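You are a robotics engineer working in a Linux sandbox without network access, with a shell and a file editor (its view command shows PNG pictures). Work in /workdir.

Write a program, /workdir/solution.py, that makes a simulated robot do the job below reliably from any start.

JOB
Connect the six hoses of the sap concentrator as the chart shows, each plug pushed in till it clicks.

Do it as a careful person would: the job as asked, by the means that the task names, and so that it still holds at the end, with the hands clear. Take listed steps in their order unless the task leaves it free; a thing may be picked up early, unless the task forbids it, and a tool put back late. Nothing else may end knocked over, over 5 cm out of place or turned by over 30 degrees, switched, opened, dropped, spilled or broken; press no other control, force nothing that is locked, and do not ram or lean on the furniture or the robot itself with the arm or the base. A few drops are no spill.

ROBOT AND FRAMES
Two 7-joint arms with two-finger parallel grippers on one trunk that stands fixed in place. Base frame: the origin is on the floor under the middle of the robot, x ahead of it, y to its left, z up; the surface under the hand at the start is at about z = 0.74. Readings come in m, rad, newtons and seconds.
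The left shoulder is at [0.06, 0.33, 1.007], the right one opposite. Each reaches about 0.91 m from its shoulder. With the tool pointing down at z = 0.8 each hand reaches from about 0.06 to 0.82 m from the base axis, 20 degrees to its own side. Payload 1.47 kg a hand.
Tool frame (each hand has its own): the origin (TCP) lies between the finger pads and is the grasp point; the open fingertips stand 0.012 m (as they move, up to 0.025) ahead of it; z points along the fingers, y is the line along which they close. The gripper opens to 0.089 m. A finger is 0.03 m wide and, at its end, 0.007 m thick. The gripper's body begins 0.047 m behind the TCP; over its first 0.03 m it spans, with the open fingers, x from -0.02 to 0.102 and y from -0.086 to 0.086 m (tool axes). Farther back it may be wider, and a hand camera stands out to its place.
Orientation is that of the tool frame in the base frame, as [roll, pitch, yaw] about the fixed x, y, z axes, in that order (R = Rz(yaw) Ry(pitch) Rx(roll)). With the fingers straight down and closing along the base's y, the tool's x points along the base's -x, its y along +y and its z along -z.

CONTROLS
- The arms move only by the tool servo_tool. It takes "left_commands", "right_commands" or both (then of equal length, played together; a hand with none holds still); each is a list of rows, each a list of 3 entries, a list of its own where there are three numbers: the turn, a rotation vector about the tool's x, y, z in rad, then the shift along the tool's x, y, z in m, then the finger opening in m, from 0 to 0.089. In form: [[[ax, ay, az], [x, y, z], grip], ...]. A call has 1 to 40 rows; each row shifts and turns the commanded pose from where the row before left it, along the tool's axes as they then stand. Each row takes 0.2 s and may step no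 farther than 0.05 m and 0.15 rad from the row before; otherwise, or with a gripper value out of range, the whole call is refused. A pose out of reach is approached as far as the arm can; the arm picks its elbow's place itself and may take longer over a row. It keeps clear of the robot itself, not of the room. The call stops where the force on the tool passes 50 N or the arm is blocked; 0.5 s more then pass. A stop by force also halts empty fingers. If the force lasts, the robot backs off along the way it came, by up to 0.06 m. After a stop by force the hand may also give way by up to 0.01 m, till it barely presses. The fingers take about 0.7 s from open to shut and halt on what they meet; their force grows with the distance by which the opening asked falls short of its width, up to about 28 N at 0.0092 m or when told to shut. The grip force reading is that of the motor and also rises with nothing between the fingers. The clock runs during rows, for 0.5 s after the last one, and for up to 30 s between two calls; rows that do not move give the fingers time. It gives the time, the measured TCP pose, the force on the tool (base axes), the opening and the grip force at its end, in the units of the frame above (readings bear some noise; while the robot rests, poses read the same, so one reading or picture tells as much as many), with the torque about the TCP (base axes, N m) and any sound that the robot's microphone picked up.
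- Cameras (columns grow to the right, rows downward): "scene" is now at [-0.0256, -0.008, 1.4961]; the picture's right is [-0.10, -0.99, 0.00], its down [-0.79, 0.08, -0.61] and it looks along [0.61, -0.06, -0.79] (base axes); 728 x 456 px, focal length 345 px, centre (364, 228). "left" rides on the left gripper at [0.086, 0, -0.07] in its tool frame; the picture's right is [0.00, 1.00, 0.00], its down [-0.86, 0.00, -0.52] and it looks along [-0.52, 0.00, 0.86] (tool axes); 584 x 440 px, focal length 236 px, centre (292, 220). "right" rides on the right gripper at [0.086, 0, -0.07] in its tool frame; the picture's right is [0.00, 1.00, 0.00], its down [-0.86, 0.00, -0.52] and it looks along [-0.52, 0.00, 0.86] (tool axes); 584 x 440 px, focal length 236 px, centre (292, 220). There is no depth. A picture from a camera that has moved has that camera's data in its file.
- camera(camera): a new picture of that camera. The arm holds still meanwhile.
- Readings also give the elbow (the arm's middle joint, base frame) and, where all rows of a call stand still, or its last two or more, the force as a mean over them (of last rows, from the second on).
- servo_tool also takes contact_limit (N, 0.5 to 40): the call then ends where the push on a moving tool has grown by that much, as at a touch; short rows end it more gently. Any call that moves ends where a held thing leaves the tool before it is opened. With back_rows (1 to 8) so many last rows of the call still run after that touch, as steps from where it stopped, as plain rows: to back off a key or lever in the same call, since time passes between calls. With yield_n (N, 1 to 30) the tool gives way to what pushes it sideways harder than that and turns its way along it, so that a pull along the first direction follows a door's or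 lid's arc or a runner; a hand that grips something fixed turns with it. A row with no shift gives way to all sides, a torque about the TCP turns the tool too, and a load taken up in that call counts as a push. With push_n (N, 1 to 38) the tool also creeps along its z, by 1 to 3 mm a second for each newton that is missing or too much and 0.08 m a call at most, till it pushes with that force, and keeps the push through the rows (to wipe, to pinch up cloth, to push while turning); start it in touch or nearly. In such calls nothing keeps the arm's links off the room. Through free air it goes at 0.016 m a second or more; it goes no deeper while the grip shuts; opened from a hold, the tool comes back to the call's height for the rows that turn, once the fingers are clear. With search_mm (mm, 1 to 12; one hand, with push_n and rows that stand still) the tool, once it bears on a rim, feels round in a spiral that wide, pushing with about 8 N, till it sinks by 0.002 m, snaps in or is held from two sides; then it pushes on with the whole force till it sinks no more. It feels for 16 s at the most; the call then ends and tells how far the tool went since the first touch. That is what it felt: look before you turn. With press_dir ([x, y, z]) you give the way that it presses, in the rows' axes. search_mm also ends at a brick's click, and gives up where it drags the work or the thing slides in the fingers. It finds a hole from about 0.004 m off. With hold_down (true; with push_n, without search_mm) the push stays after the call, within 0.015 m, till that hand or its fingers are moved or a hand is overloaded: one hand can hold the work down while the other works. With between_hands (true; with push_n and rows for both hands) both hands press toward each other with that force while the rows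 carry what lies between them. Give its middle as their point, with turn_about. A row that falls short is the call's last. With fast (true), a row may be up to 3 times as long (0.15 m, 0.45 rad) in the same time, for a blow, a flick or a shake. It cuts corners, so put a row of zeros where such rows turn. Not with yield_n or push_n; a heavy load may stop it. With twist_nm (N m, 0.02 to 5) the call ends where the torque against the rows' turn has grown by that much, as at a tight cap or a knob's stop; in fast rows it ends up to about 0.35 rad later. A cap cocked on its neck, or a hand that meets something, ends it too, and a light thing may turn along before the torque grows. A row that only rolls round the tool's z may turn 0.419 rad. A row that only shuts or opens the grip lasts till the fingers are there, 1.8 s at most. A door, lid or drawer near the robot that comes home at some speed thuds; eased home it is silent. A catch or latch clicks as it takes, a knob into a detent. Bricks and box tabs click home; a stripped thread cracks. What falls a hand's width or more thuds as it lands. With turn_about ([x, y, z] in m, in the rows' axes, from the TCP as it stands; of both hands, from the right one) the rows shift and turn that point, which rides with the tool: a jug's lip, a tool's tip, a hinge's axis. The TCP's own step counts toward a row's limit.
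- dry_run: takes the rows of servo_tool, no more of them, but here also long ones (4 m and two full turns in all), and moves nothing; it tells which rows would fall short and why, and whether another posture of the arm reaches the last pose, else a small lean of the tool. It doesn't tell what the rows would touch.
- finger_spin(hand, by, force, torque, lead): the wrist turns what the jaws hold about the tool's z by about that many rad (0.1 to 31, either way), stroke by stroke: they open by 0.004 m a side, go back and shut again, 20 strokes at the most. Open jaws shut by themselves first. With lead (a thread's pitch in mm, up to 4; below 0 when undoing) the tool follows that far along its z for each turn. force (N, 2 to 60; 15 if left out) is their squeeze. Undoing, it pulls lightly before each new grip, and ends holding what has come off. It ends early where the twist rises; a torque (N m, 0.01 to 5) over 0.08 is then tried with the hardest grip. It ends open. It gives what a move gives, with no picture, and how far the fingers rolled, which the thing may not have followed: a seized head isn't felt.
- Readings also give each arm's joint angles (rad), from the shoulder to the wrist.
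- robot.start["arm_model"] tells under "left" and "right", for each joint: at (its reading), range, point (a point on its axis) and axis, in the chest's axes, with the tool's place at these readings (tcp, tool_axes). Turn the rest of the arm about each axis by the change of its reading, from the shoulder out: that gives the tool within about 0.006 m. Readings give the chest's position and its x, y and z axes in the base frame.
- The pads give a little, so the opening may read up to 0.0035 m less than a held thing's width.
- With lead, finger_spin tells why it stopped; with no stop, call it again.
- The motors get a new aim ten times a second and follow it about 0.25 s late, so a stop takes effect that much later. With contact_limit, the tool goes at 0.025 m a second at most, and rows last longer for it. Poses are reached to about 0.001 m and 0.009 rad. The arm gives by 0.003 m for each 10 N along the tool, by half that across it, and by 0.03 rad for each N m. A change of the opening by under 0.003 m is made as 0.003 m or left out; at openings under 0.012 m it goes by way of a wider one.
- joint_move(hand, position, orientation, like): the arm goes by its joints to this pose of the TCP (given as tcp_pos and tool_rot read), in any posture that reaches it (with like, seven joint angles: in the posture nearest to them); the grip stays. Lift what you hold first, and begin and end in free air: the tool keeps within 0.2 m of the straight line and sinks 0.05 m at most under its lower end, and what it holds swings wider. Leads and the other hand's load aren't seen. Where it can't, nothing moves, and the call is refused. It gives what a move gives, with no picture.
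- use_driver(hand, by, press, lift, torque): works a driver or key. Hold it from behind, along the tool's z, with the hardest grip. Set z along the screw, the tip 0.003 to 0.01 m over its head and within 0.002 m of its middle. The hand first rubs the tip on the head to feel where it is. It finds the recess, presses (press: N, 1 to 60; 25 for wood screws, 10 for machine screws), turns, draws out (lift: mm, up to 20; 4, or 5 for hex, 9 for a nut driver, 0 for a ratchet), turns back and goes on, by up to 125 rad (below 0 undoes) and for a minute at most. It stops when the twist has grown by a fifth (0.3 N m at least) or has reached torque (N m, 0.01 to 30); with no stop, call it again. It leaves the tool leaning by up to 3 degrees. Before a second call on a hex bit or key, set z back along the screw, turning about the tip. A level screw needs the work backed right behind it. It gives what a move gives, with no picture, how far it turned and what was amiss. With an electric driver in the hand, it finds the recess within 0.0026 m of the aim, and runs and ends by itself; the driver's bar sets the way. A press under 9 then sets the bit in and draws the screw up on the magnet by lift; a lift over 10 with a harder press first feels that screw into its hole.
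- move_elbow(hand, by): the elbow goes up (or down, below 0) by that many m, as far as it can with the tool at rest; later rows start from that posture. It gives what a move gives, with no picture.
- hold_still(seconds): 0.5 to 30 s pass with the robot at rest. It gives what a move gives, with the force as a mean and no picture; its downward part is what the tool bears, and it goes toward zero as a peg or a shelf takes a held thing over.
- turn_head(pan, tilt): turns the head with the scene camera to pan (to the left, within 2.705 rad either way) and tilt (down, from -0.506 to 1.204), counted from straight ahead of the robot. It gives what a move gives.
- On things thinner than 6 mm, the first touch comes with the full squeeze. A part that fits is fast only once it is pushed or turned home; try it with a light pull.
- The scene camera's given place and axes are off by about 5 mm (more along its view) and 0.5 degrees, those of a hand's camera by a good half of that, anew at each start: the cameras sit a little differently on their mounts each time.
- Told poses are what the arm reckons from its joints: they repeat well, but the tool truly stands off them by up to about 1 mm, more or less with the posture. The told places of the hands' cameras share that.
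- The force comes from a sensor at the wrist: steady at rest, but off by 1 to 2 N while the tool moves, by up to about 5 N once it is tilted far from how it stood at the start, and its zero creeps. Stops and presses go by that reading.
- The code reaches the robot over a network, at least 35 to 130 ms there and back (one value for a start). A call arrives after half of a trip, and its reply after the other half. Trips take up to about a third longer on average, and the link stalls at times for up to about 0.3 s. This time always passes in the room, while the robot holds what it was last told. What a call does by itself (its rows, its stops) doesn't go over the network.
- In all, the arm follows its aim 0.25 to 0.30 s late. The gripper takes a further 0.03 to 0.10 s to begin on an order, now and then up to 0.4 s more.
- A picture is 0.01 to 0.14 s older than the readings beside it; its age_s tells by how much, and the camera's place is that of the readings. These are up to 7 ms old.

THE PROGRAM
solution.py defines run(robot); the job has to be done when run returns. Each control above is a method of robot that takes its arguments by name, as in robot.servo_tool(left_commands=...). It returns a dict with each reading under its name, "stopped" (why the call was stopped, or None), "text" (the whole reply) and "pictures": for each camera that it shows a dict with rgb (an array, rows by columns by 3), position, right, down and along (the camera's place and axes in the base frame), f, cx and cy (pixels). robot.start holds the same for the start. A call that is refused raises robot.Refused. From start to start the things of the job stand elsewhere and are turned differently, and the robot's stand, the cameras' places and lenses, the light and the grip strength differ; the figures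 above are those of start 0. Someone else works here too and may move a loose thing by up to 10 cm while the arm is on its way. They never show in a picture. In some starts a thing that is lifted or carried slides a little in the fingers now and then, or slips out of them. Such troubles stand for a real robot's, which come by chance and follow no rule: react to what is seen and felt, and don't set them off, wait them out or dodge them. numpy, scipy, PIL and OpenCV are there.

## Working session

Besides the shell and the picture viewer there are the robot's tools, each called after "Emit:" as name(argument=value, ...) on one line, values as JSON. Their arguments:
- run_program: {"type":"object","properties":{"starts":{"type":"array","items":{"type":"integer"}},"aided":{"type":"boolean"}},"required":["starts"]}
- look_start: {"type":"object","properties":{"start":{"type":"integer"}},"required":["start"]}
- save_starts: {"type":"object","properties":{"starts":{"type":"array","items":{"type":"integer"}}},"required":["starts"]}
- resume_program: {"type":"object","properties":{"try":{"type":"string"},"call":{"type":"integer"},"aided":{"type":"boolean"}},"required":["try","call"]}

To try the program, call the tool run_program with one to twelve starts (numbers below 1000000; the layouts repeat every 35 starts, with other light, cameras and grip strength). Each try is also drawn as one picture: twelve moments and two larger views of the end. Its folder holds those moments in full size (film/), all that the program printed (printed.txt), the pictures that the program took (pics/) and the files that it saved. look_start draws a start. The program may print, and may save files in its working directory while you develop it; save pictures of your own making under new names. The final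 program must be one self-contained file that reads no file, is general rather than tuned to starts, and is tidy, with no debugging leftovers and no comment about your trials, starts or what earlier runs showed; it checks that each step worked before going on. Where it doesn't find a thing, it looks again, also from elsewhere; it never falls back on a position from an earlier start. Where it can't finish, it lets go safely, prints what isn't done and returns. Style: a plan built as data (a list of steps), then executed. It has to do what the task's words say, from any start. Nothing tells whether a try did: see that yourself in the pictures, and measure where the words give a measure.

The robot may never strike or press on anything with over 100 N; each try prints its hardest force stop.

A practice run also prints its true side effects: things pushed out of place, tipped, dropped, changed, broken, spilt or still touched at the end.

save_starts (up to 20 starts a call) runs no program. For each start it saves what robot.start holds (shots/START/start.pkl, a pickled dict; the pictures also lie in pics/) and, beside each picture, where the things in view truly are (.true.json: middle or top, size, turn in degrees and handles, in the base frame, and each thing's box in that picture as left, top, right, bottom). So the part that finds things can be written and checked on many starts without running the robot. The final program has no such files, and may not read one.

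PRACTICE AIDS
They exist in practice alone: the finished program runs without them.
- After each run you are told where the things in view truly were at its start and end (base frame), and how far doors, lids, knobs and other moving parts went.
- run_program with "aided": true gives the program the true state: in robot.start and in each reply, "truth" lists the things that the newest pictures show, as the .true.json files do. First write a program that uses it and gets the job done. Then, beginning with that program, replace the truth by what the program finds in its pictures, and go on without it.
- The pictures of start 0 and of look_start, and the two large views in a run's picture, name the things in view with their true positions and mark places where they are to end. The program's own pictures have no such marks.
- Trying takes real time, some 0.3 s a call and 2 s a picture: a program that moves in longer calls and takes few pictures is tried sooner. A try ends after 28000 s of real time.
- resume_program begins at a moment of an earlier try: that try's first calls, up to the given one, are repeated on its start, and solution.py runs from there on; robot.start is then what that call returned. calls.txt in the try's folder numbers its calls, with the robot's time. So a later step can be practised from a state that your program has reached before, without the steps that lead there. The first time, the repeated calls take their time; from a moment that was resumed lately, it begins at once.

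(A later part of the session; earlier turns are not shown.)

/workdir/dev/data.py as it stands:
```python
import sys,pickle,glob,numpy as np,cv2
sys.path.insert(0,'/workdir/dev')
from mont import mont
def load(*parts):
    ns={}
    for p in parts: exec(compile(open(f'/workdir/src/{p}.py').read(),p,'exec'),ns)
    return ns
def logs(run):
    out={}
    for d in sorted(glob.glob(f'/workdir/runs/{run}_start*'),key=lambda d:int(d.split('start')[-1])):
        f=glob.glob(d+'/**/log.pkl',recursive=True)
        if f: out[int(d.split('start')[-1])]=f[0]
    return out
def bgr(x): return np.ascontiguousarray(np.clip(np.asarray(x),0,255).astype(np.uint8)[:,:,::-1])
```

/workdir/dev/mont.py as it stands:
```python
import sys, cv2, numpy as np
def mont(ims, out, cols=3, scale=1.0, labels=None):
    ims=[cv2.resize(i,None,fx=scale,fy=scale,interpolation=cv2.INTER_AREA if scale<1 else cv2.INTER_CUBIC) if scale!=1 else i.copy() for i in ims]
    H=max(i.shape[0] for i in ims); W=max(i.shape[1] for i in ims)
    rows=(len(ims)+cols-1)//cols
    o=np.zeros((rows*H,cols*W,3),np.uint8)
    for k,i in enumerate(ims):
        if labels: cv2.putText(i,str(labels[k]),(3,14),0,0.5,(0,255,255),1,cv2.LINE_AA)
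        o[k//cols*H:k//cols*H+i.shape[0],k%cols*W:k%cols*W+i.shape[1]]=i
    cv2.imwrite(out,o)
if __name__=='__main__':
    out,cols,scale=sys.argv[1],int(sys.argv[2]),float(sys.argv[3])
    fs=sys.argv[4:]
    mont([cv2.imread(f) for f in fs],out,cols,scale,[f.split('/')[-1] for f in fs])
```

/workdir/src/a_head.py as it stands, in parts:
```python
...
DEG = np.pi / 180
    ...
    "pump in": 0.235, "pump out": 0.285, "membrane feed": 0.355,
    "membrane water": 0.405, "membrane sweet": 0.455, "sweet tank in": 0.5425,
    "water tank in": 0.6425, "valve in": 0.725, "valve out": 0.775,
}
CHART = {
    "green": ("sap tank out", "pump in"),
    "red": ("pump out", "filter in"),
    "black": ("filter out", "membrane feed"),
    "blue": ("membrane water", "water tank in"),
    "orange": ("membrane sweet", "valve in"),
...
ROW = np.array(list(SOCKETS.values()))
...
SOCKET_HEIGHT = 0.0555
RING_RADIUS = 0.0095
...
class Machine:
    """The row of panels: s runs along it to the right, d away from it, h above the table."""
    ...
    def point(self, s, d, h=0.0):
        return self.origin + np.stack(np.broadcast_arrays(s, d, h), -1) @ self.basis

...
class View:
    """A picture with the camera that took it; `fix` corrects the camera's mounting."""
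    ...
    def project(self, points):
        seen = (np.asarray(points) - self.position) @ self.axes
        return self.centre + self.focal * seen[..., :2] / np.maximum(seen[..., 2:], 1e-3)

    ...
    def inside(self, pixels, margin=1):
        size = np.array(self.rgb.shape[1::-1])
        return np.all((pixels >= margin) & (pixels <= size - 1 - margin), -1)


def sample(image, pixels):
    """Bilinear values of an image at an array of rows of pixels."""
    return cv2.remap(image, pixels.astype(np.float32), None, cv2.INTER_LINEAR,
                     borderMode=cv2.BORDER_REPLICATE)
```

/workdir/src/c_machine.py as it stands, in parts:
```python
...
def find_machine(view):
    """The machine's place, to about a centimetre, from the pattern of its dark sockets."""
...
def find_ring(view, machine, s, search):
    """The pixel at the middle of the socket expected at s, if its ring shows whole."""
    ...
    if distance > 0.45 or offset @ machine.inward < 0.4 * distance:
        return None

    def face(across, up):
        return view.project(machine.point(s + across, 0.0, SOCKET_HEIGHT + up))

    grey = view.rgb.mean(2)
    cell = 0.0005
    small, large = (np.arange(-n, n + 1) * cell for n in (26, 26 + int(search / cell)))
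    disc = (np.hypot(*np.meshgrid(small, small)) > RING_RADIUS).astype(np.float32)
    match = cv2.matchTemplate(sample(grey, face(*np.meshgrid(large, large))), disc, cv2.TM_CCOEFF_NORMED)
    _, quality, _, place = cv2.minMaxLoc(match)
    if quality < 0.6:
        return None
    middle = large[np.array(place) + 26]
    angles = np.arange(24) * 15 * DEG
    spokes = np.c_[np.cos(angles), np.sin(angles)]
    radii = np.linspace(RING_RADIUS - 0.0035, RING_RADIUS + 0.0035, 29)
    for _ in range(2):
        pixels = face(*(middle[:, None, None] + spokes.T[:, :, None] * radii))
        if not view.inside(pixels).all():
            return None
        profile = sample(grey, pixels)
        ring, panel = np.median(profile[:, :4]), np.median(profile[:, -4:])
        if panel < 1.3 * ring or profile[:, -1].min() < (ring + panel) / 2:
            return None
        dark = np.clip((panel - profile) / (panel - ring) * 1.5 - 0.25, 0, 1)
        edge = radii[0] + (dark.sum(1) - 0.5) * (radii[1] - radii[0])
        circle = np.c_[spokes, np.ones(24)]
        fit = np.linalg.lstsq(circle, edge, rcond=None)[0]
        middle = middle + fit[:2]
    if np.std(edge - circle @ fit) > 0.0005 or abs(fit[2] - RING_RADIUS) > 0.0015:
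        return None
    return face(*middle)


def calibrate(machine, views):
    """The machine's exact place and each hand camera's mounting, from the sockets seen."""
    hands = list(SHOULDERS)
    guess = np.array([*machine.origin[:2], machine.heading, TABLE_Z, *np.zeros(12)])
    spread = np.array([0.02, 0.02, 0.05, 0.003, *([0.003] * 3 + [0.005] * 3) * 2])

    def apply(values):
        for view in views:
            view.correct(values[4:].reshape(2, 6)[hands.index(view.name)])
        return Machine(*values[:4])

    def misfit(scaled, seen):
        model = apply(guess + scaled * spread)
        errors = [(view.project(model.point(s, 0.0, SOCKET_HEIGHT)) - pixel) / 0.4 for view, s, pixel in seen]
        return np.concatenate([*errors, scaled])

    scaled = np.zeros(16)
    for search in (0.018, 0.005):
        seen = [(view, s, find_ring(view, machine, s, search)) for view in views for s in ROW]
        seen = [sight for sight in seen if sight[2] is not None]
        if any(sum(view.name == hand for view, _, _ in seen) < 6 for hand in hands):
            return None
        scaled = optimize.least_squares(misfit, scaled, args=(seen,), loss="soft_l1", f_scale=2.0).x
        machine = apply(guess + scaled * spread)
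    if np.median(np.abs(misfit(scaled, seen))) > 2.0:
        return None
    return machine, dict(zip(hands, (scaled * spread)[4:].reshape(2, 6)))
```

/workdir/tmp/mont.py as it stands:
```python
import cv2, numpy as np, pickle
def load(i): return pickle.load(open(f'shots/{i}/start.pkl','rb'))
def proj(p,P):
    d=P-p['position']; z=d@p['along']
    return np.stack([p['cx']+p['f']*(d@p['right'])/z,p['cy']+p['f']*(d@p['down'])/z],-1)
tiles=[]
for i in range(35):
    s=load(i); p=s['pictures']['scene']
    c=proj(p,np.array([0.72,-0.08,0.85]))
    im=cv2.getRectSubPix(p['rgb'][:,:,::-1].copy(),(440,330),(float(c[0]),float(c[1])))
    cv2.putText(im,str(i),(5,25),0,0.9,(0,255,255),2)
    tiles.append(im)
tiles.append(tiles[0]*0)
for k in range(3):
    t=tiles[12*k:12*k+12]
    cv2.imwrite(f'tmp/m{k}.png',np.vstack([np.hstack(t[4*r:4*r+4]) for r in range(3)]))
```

View /workdir/tmp/m0.png

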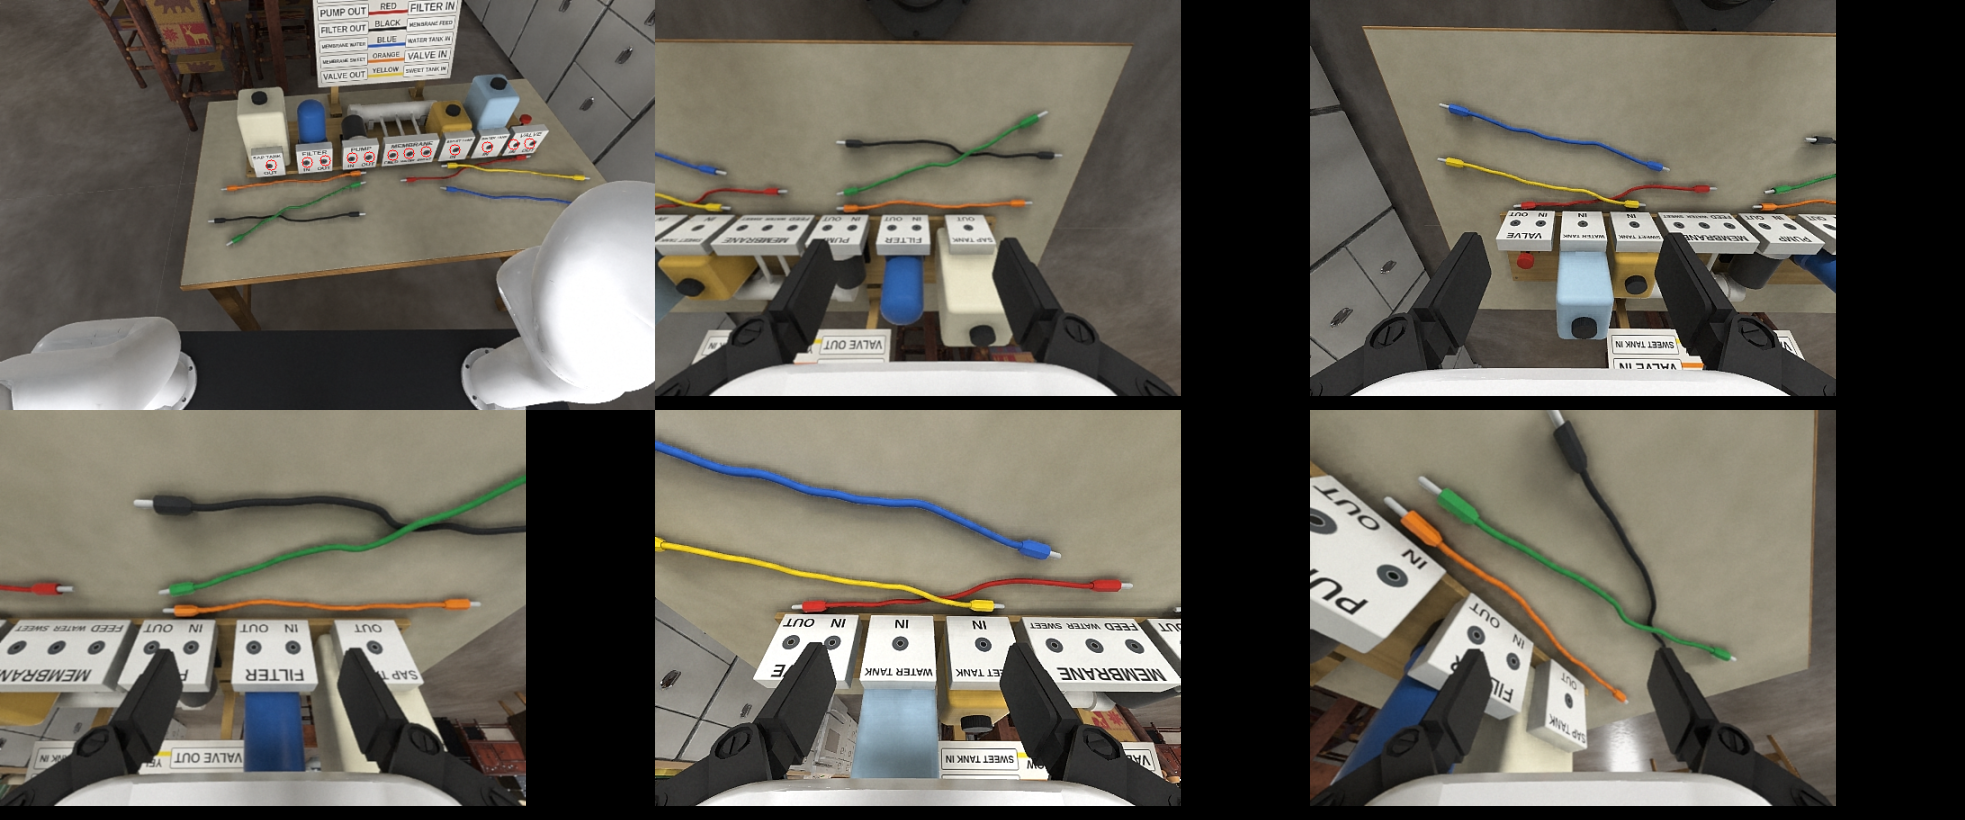

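```bash
cd /workdir; sed -i 's/"sweet tank in": 0.5425/"sweet tank in": 0.543/; s/"water tank in": 0.6425, "valve in": 0.725, "valve out": 0.775/"water tank in": 0.645, "valve in": 0.728, "valve out": 0.778/' src/a_head.py; cat > tmp/c3.py <<'E'
import sys,time; sys.path.insert(0,'dev')
from data import *
np.set_printoptions(precision=2,suppress=True,linewidth=200)
g=load('a_head','b_motion','c_machine'); globals().update(g)
ims=[]
for st in (34,33,0):
    L=pickle.load(open(logs('011')[st],'rb'))
    M=find_machine(View(L[0]['pic'],'scene'))
    for i in (2,4,6):
        v=View(L[i]['pic'],'right')
        for s in ROW[8:11]:
            a=np.arange(-60,61)*0.0005; A,B=np.meshgrid(a,-a)
            P=sample(v.rgb,v.project(M.point(s+A,0,SOCKET_HEIGHT+B))); ims.append(bgr(P))
            sm=np.arange(-26,27)*0.0005; disc=(np.hypot(*np.meshgrid(sm,sm))>RING_RADIUS).astype(np.float32)
            print('%.2f'%cv2.matchTemplate(P.mean(2),disc,cv2.TM_CCOEFF_NORMED).max(),find_ring(v,M,s,0.018) is not None,end='; ')
    print()
mont(ims,'tmp/m0.png',9,1.5)
E
python3 tmp/c3.py
```

```text
0.47 False; 0.45 False; 0.45 False; 0.75 False; 0.74 False; 0.59 False; 0.70 False; 0.67 False; 0.56 False; 
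0.95 False; 0.95 True; 0.95 True; 0.96 True; 0.96 True; 0.82 False; 0.96 True; 0.49 False; 0.96 True; 
0.91 False; 0.91 True; 0.91 True; 0.94 True; 0.94 True; 0.94 True; 0.92 True; 0.59 False; 0.94 True; 
```

View /workdir/tmp/m0.png

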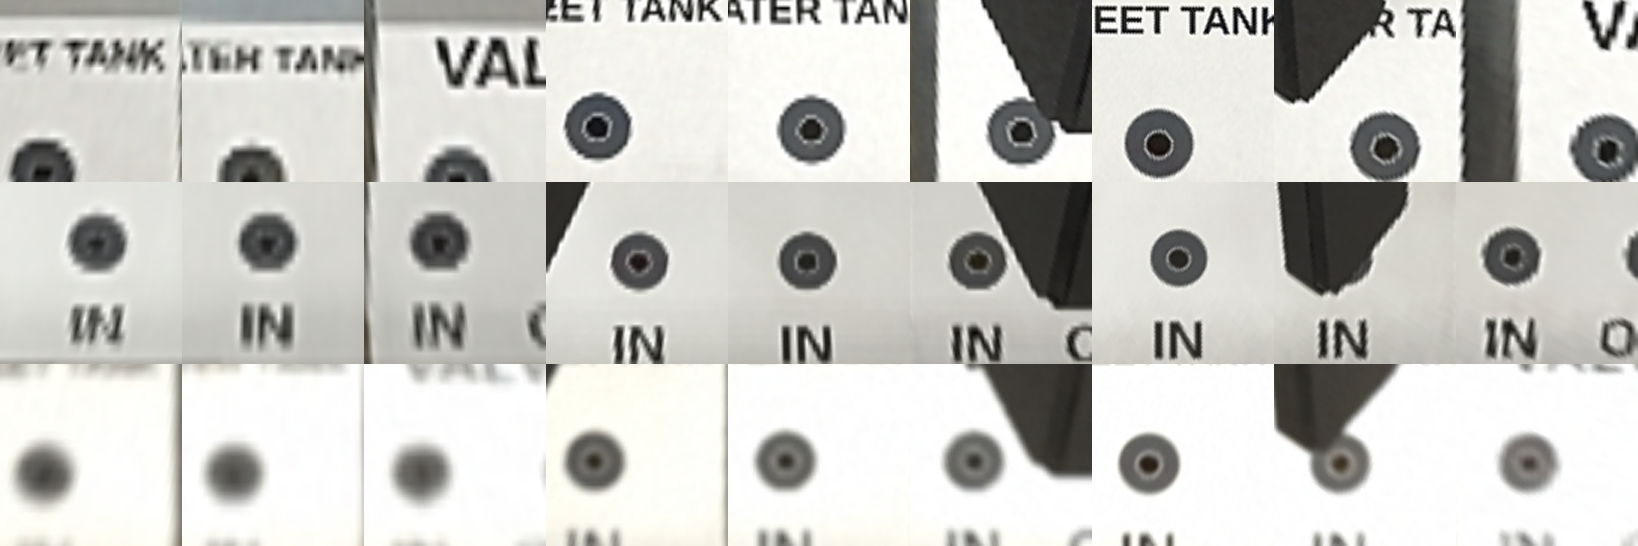

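```bash
cd /workdir; python3 - <<'E'
s=open('src/c_machine.py').read()
s=s.replace("radii = np.linspace(RING_RADIUS - 0.0035, RING_RADIUS + 0.0035, 29)","radii = np.linspace(RING_RADIUS - 0.0035, RING_RADIUS + 0.0045, 33)")
s=s.replace("if np.std(edge - circle @ fit) > 0.0005 or abs(fit[2] - RING_RADIUS) > 0.0015:","if np.std(edge - circle @ fit) > 0.0006 or abs(fit[2] - RING_RADIUS) > 0.001 + 0.08 * search:")
s=s.replace("""    for search in (0.018, 0.005):
        seen = [(view, s, find_ring(view, machine, s, search)) for view in views for s in ROW]
        seen = [sight for sight in seen if sight[2] is not None]
        if any(sum(view.name == hand for view, _, _ in seen) < 6 for hand in hands):
            return None
""","""    for search in (0.026, 0.012, 0.005):
        seen = [(view, s, find_ring(view, machine, s, search)) for view in views for s in ROW]
        seen = [sight for sight in seen if sight[2] is not None]
""")
s=s.replace("""    if np.median(np.abs(misfit(scaled, seen))) > 2.0:
        return None""","""    counts = [sum(view.name == hand for view, _, _ in seen) for hand in hands]
    if min(counts) < 6 or np.median(np.abs(misfit(scaled, seen))) > 2.0:
        return None""")
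s=s.replace("""disc = (np.hypot(*np.meshgrid(small, small)) > RING_RADIUS)""","""disc = (np.hypot(*np.meshgrid(small, small)) > RING_RADIUS + 0.0005)""")
s=s.replace("small, large = (np.arange(-n, n + 1) * cell for n in (26, 26 + int(search / cell)))","small, large = (np.arange(-n, n + 1) * cell for n in (28, 28 + int(search / cell)))").replace("np.array(place) + 26","np.array(place) + 28")
s=s.replace("""spread = np.array([0.02, 0.02, 0.05, 0.003, *([0.003] * 3 + [0.005] * 3) * 2])""","""spread = np.array([0.02, 0.02, 0.05, 0.001, *[0.0025, 0.0025, 0.004, 0.004, 0.004, 0.004] * 2])""")
open('src/c_machine.py','w').write(s)
E
python3 tmp/c1.py | head -12
cat > tmp/o1.py <<'E'
import sys,time; sys.path.insert(0,'dev')
from data import *
g=load('a_head','b_motion','c_machine'); globals().update(g)
cal=pickle.load(open('tmp/cal011.pkl','rb')); ims=[];lab=[]
for st,f in logs('011').items():
    L=pickle.load(open(f,'rb')); M=Machine(*cal[st][0])
    V=[View(l['pic'],l['cam'],cal[st][1][l['cam']]) for l in L if l['tag']=='survey']
    S,D=np.meshgrid(np.arange(-0.34,1.12,0.0016),np.arange(-0.03,0.46,0.0016)); P=M.point(S,D,0.0035)
    I=[sample(v.rgb,v.project(P))*v.inside(v.project(P))[...,None] for v in V]
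    im=bgr(np.where((S<0.38)[...,None],*I)); im[19,::4]=(255,0,255); ims.append(im); lab.append(st)
mont(ims,'tmp/m0.png',2,1.0,lab)
E
python3 tmp/o1.py
```

```text
0 2.0s [-9.84  7.78  0.83] 0.22 [4, 3, 6, 6, 3, 3, 5, 5] rms 0.18 [-1.47 -0.13  5.47  0.04  1.96 -2.3 ] [-1.31  0.19  0.32  0.94 -4.26 -0.72]
1 1.7s [-3.74  4.57  0.33] 0.23 [2, 2, 6, 5, 3, 3, 5, 6] rms 0.17 [ 1.72 -3.54 -0.37 -1.63 -7.97 -1.27] [ 0.66 -0.02  1.57 -5.07 -4.07  5.38]
4 1.8s [11.97 -5.55 -0.03] 0.39 [1, 0, 5, 5, 3, 3, 5, 6] rms 0.17 [-3.73  0.22  2.2  -1.14  3.82 -1.44] [-1.46  1.5  -2.41 -0.11  1.5  -3.09]
6 2.2s [18.49  0.19 -0.13] -0.26 [1, 1, 6, 5, 3, 3, 5, 5] rms 0.19 [-0.3  -0.92  4.7  -0.5   3.11 -2.4 ] [ 1.5  -0.41  2.61 -4.    0.97 -0.33]
9 1.8s [4.9  1.6  0.67] 0.29 [1, 0, 6, 5, 2, 3, 5, 6] rms 0.21 [ 1.32 -2.83 -5.22  0.2   2.33  0.45] [-1.06 -0.47 -8.02  0.62 -1.4  -4.16]
12 2.0s [12.85  5.54  0.1 ] 0.02 [2, 1, 6, 5, 2, 3, 6, 6] rms 0.11 [-0.43  0.27  2.25 -0.66 -2.25  3.01] [-1.36  1.93 -1.65  4.29  1.23  2.19]
16 1.9s [7.05 2.35 0.06] 0.21 [2, 1, 6, 6, 3, 3, 5, 6] rms 0.19 [ 2.38 -4.24  6.09 -0.36 -0.25 -0.81] [ 0.29 -0.1  -2.4  -1.99 -5.39  7.58]
17 1.7s [-4.38  5.2   0.36] 0.10 [3, 2, 6, 6, 3, 3, 5, 6] rms 0.09 [ 2.51 -2.42  3.16  3.19  0.05  3.99] [-1.12 -4.06 -4.74 -2.41  1.47 -2.79]
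26 2.0s [ 6.17 -5.42  0.17] 0.32 [2, 0, 6, 6, 3, 3, 5, 6] rms 0.10 [ 1.46  0.61  2.91  7.14 -1.41 -1.85] [ 0.19  0.11 -5.35  2.29 -7.82  7.33]
31 1.9s [7.13 0.18 0.12] -0.40 [2, 2, 6, 6, 3, 3, 5, 6] rms 0.25 [ 2.14 -4.11 -1.28 -7.12  1.62 -0.27] [-3.6  -0.42  1.    1.45  1.88  3.85]
33 1.8s [12.67  1.8  -0.28] -0.25 [0, 1, 6, 5, 3, 3, 5, 6] rms 0.11 [-1.61 -3.34 -5.41  3.32  1.3   0.22] [ 0.64  0.76 -3.57  2.68 -1.17  3.24]
34 2.0s [-13.51   1.95   0.85] -0.68 [3, 4, 7, 6, 3, 4, 4, 5] rms 0.20 [ 2.39 -2.57 -3.03 -1.13  0.44  6.12] [-0.37  2.72  2.96  0.47 -2.63 -1.64]
```

View /workdir/tmp/m0.png

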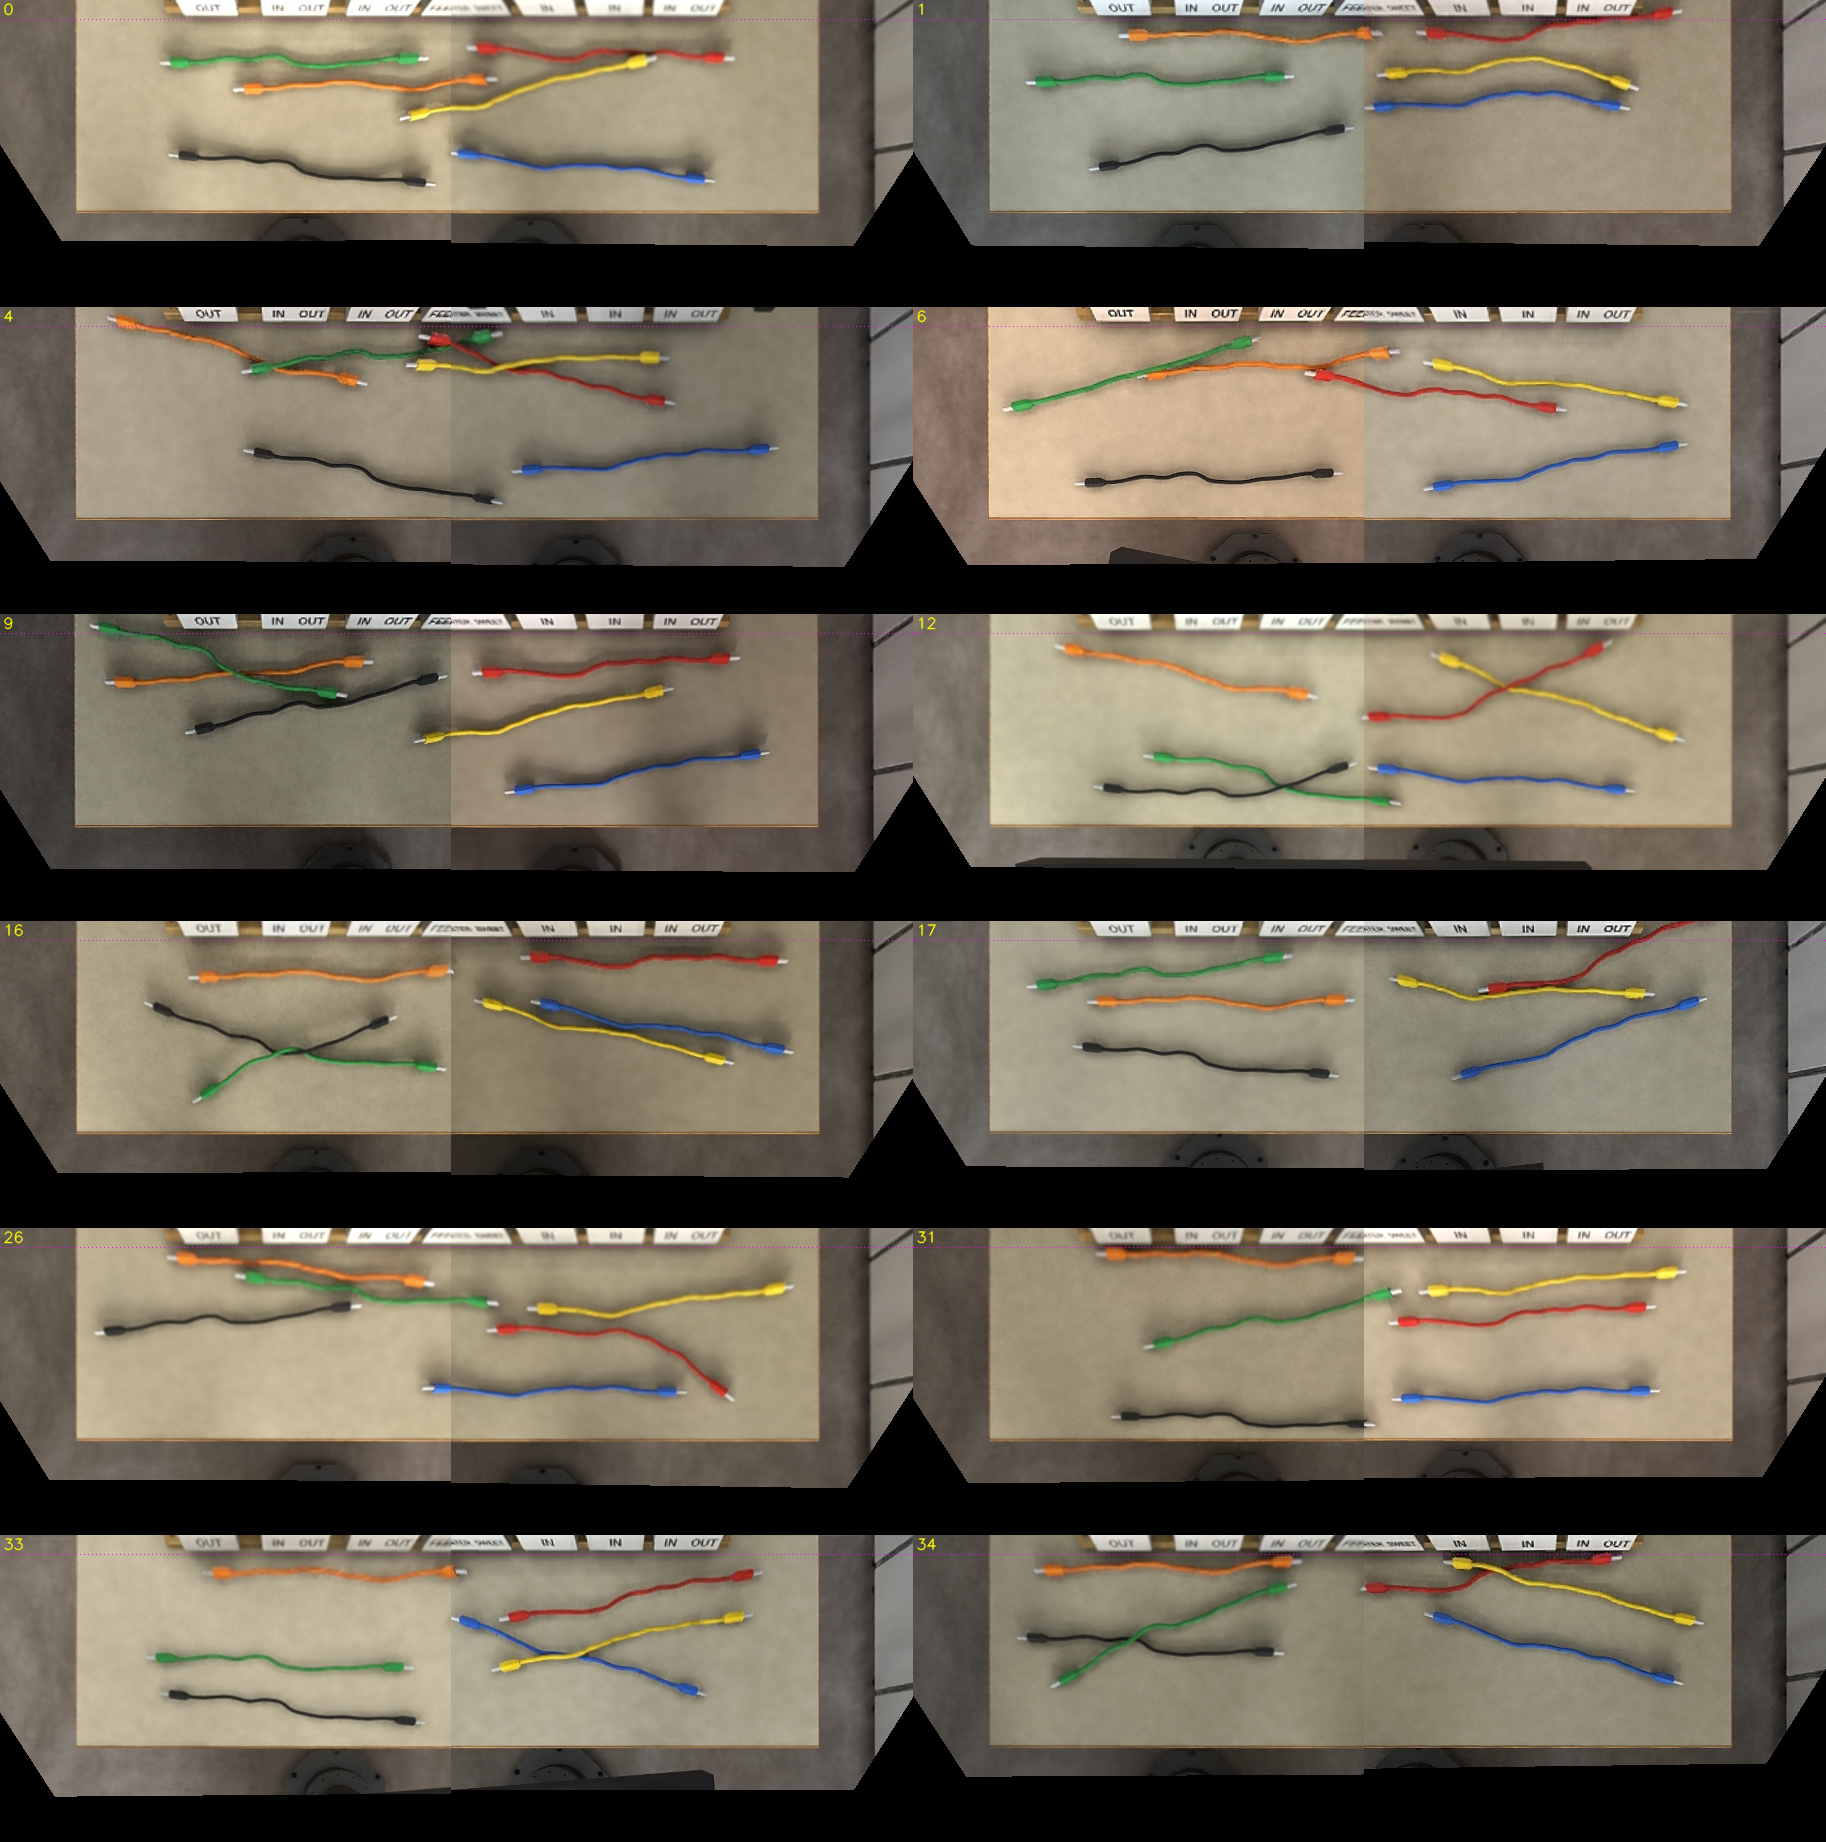

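```bash
cd /workdir; cat > tmp/o2.py <<'E'
import sys,time; sys.path.insert(0,'dev')
from data import *
np.set_printoptions(precision=2,suppress=True,linewidth=200)
g=load('a_head','b_motion','c_machine'); globals().update(g)
cal=pickle.load(open('tmp/cal011.pkl','rb')); st_={c:[] for c in CHART}; ims=[]
for st,f in logs('011').items():
    L=pickle.load(open(f,'rb')); M=Machine(*cal[st][0])
    S,D=np.meshgrid(np.arange(-0.2,0.95,0.005),np.arange(0.02,0.29,0.005)); P=M.point(S,D,0)
    for l in L:
        if l['cam']=='scene': continue
        v=View(l['pic'],l['cam'],cal[st][1][l['cam']]); px=v.project(P); ok=v.inside(px)&(px[...,1]<240)
        if ok.sum()<50: continue
        T=np.median(sample(v.rgb,px)[ok],0)
        for t in l['truth']:
            if 'plug' not in t['name']: continue
            q=v.project(t['centre'])
            if not v.inside(q,10) or q[1]>240 or np.linalg.norm(t['centre']-v.position)>0.55: continue
            patch=v.rgb[int(q[1])-8:int(q[1])+9,int(q[0])-8:int(q[0])+9].reshape(-1,3)/T
            c=t['name'].split()[0]
            k=np.argsort(patch.mean(1) if c=='black' else -np.ptp(patch,axis=1)/patch.mean(1))[:15]
            st_[c].append(np.median(patch[k],0))
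        if l['tag'].startswith('look1') and len(ims)<16 and st not in(26,):
            ims.append(cv2.resize(bgr(v.rgb[20:160,250:334]),None,fx=2.7,fy=2.7,interpolation=cv2.INTER_CUBIC))
for c,x in st_.items():
    x=np.array(x); n=x/x.mean(1,keepdims=True); z=(n[:,0]-(n[:,1]+n[:,2])/2)+1j*(n[:,1]-n[:,2])*0.866
    print(c,len(x),np.median(x,0),'hue',np.percentile(np.angle(z)/DEG,[0,2,10,50,90,98,100]),'sat',np.percentile(abs(z),[0,2,10,50,90,100]),'lum',np.percentile(x.mean(1),[0,10,50,90,100]))
mont(ims,'tmp/m0.png',8)
E
python3 tmp/o2.py
```

```text
green 95 [0.29 0.86 0.5 ] hue [ 30.43 112.55 139.59 141.91 143.53 144.56 146.24] sat [0.82 0.82 0.86 0.93 1.06 2.7 ] lum [0.1  0.46 0.55 0.7  0.86]
red 87 [1.11 0.29 0.28] hue [-0.9  -0.62  0.09  0.88  3.35 18.38 19.8 ] sat [1.15 1.3  1.36 1.45 1.78 3.  ] lum [0.06 0.37 0.55 0.67 0.81]
black 94 [0.23 0.24 0.26] hue [-168.81 -166.27 -145.54 -134.84   -3.61  120.48  153.16] sat [0.   0.01 0.05 0.15 0.23 0.55] lum [0.05 0.17 0.24 0.28 0.33]
blue 81 [0.26 0.56 1.3 ] hue [-137.44 -137.33 -137.03 -136.21 -135.63 -135.18 -134.89] sat [1.23 1.24 1.27 1.32 1.4  1.51] lum [0.57 0.64 0.71 0.76 0.89]
orange 96 [1.29 0.74 0.24] hue [18.72 23.84 25.16 27.38 29.58 31.15 32.57] sat [0.91 0.93 0.99 1.21 1.38 2.  ] lum [0.1  0.63 0.78 0.89 1.02]
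yellow 4 [1.43 1.34 0.22] hue [31.61 32.95 38.29 54.31 57.42 58.34 58.56] sat [1.04 1.05 1.08 1.2  1.56 1.71] lum [0.07 0.34 1.   1.09 1.12]
```

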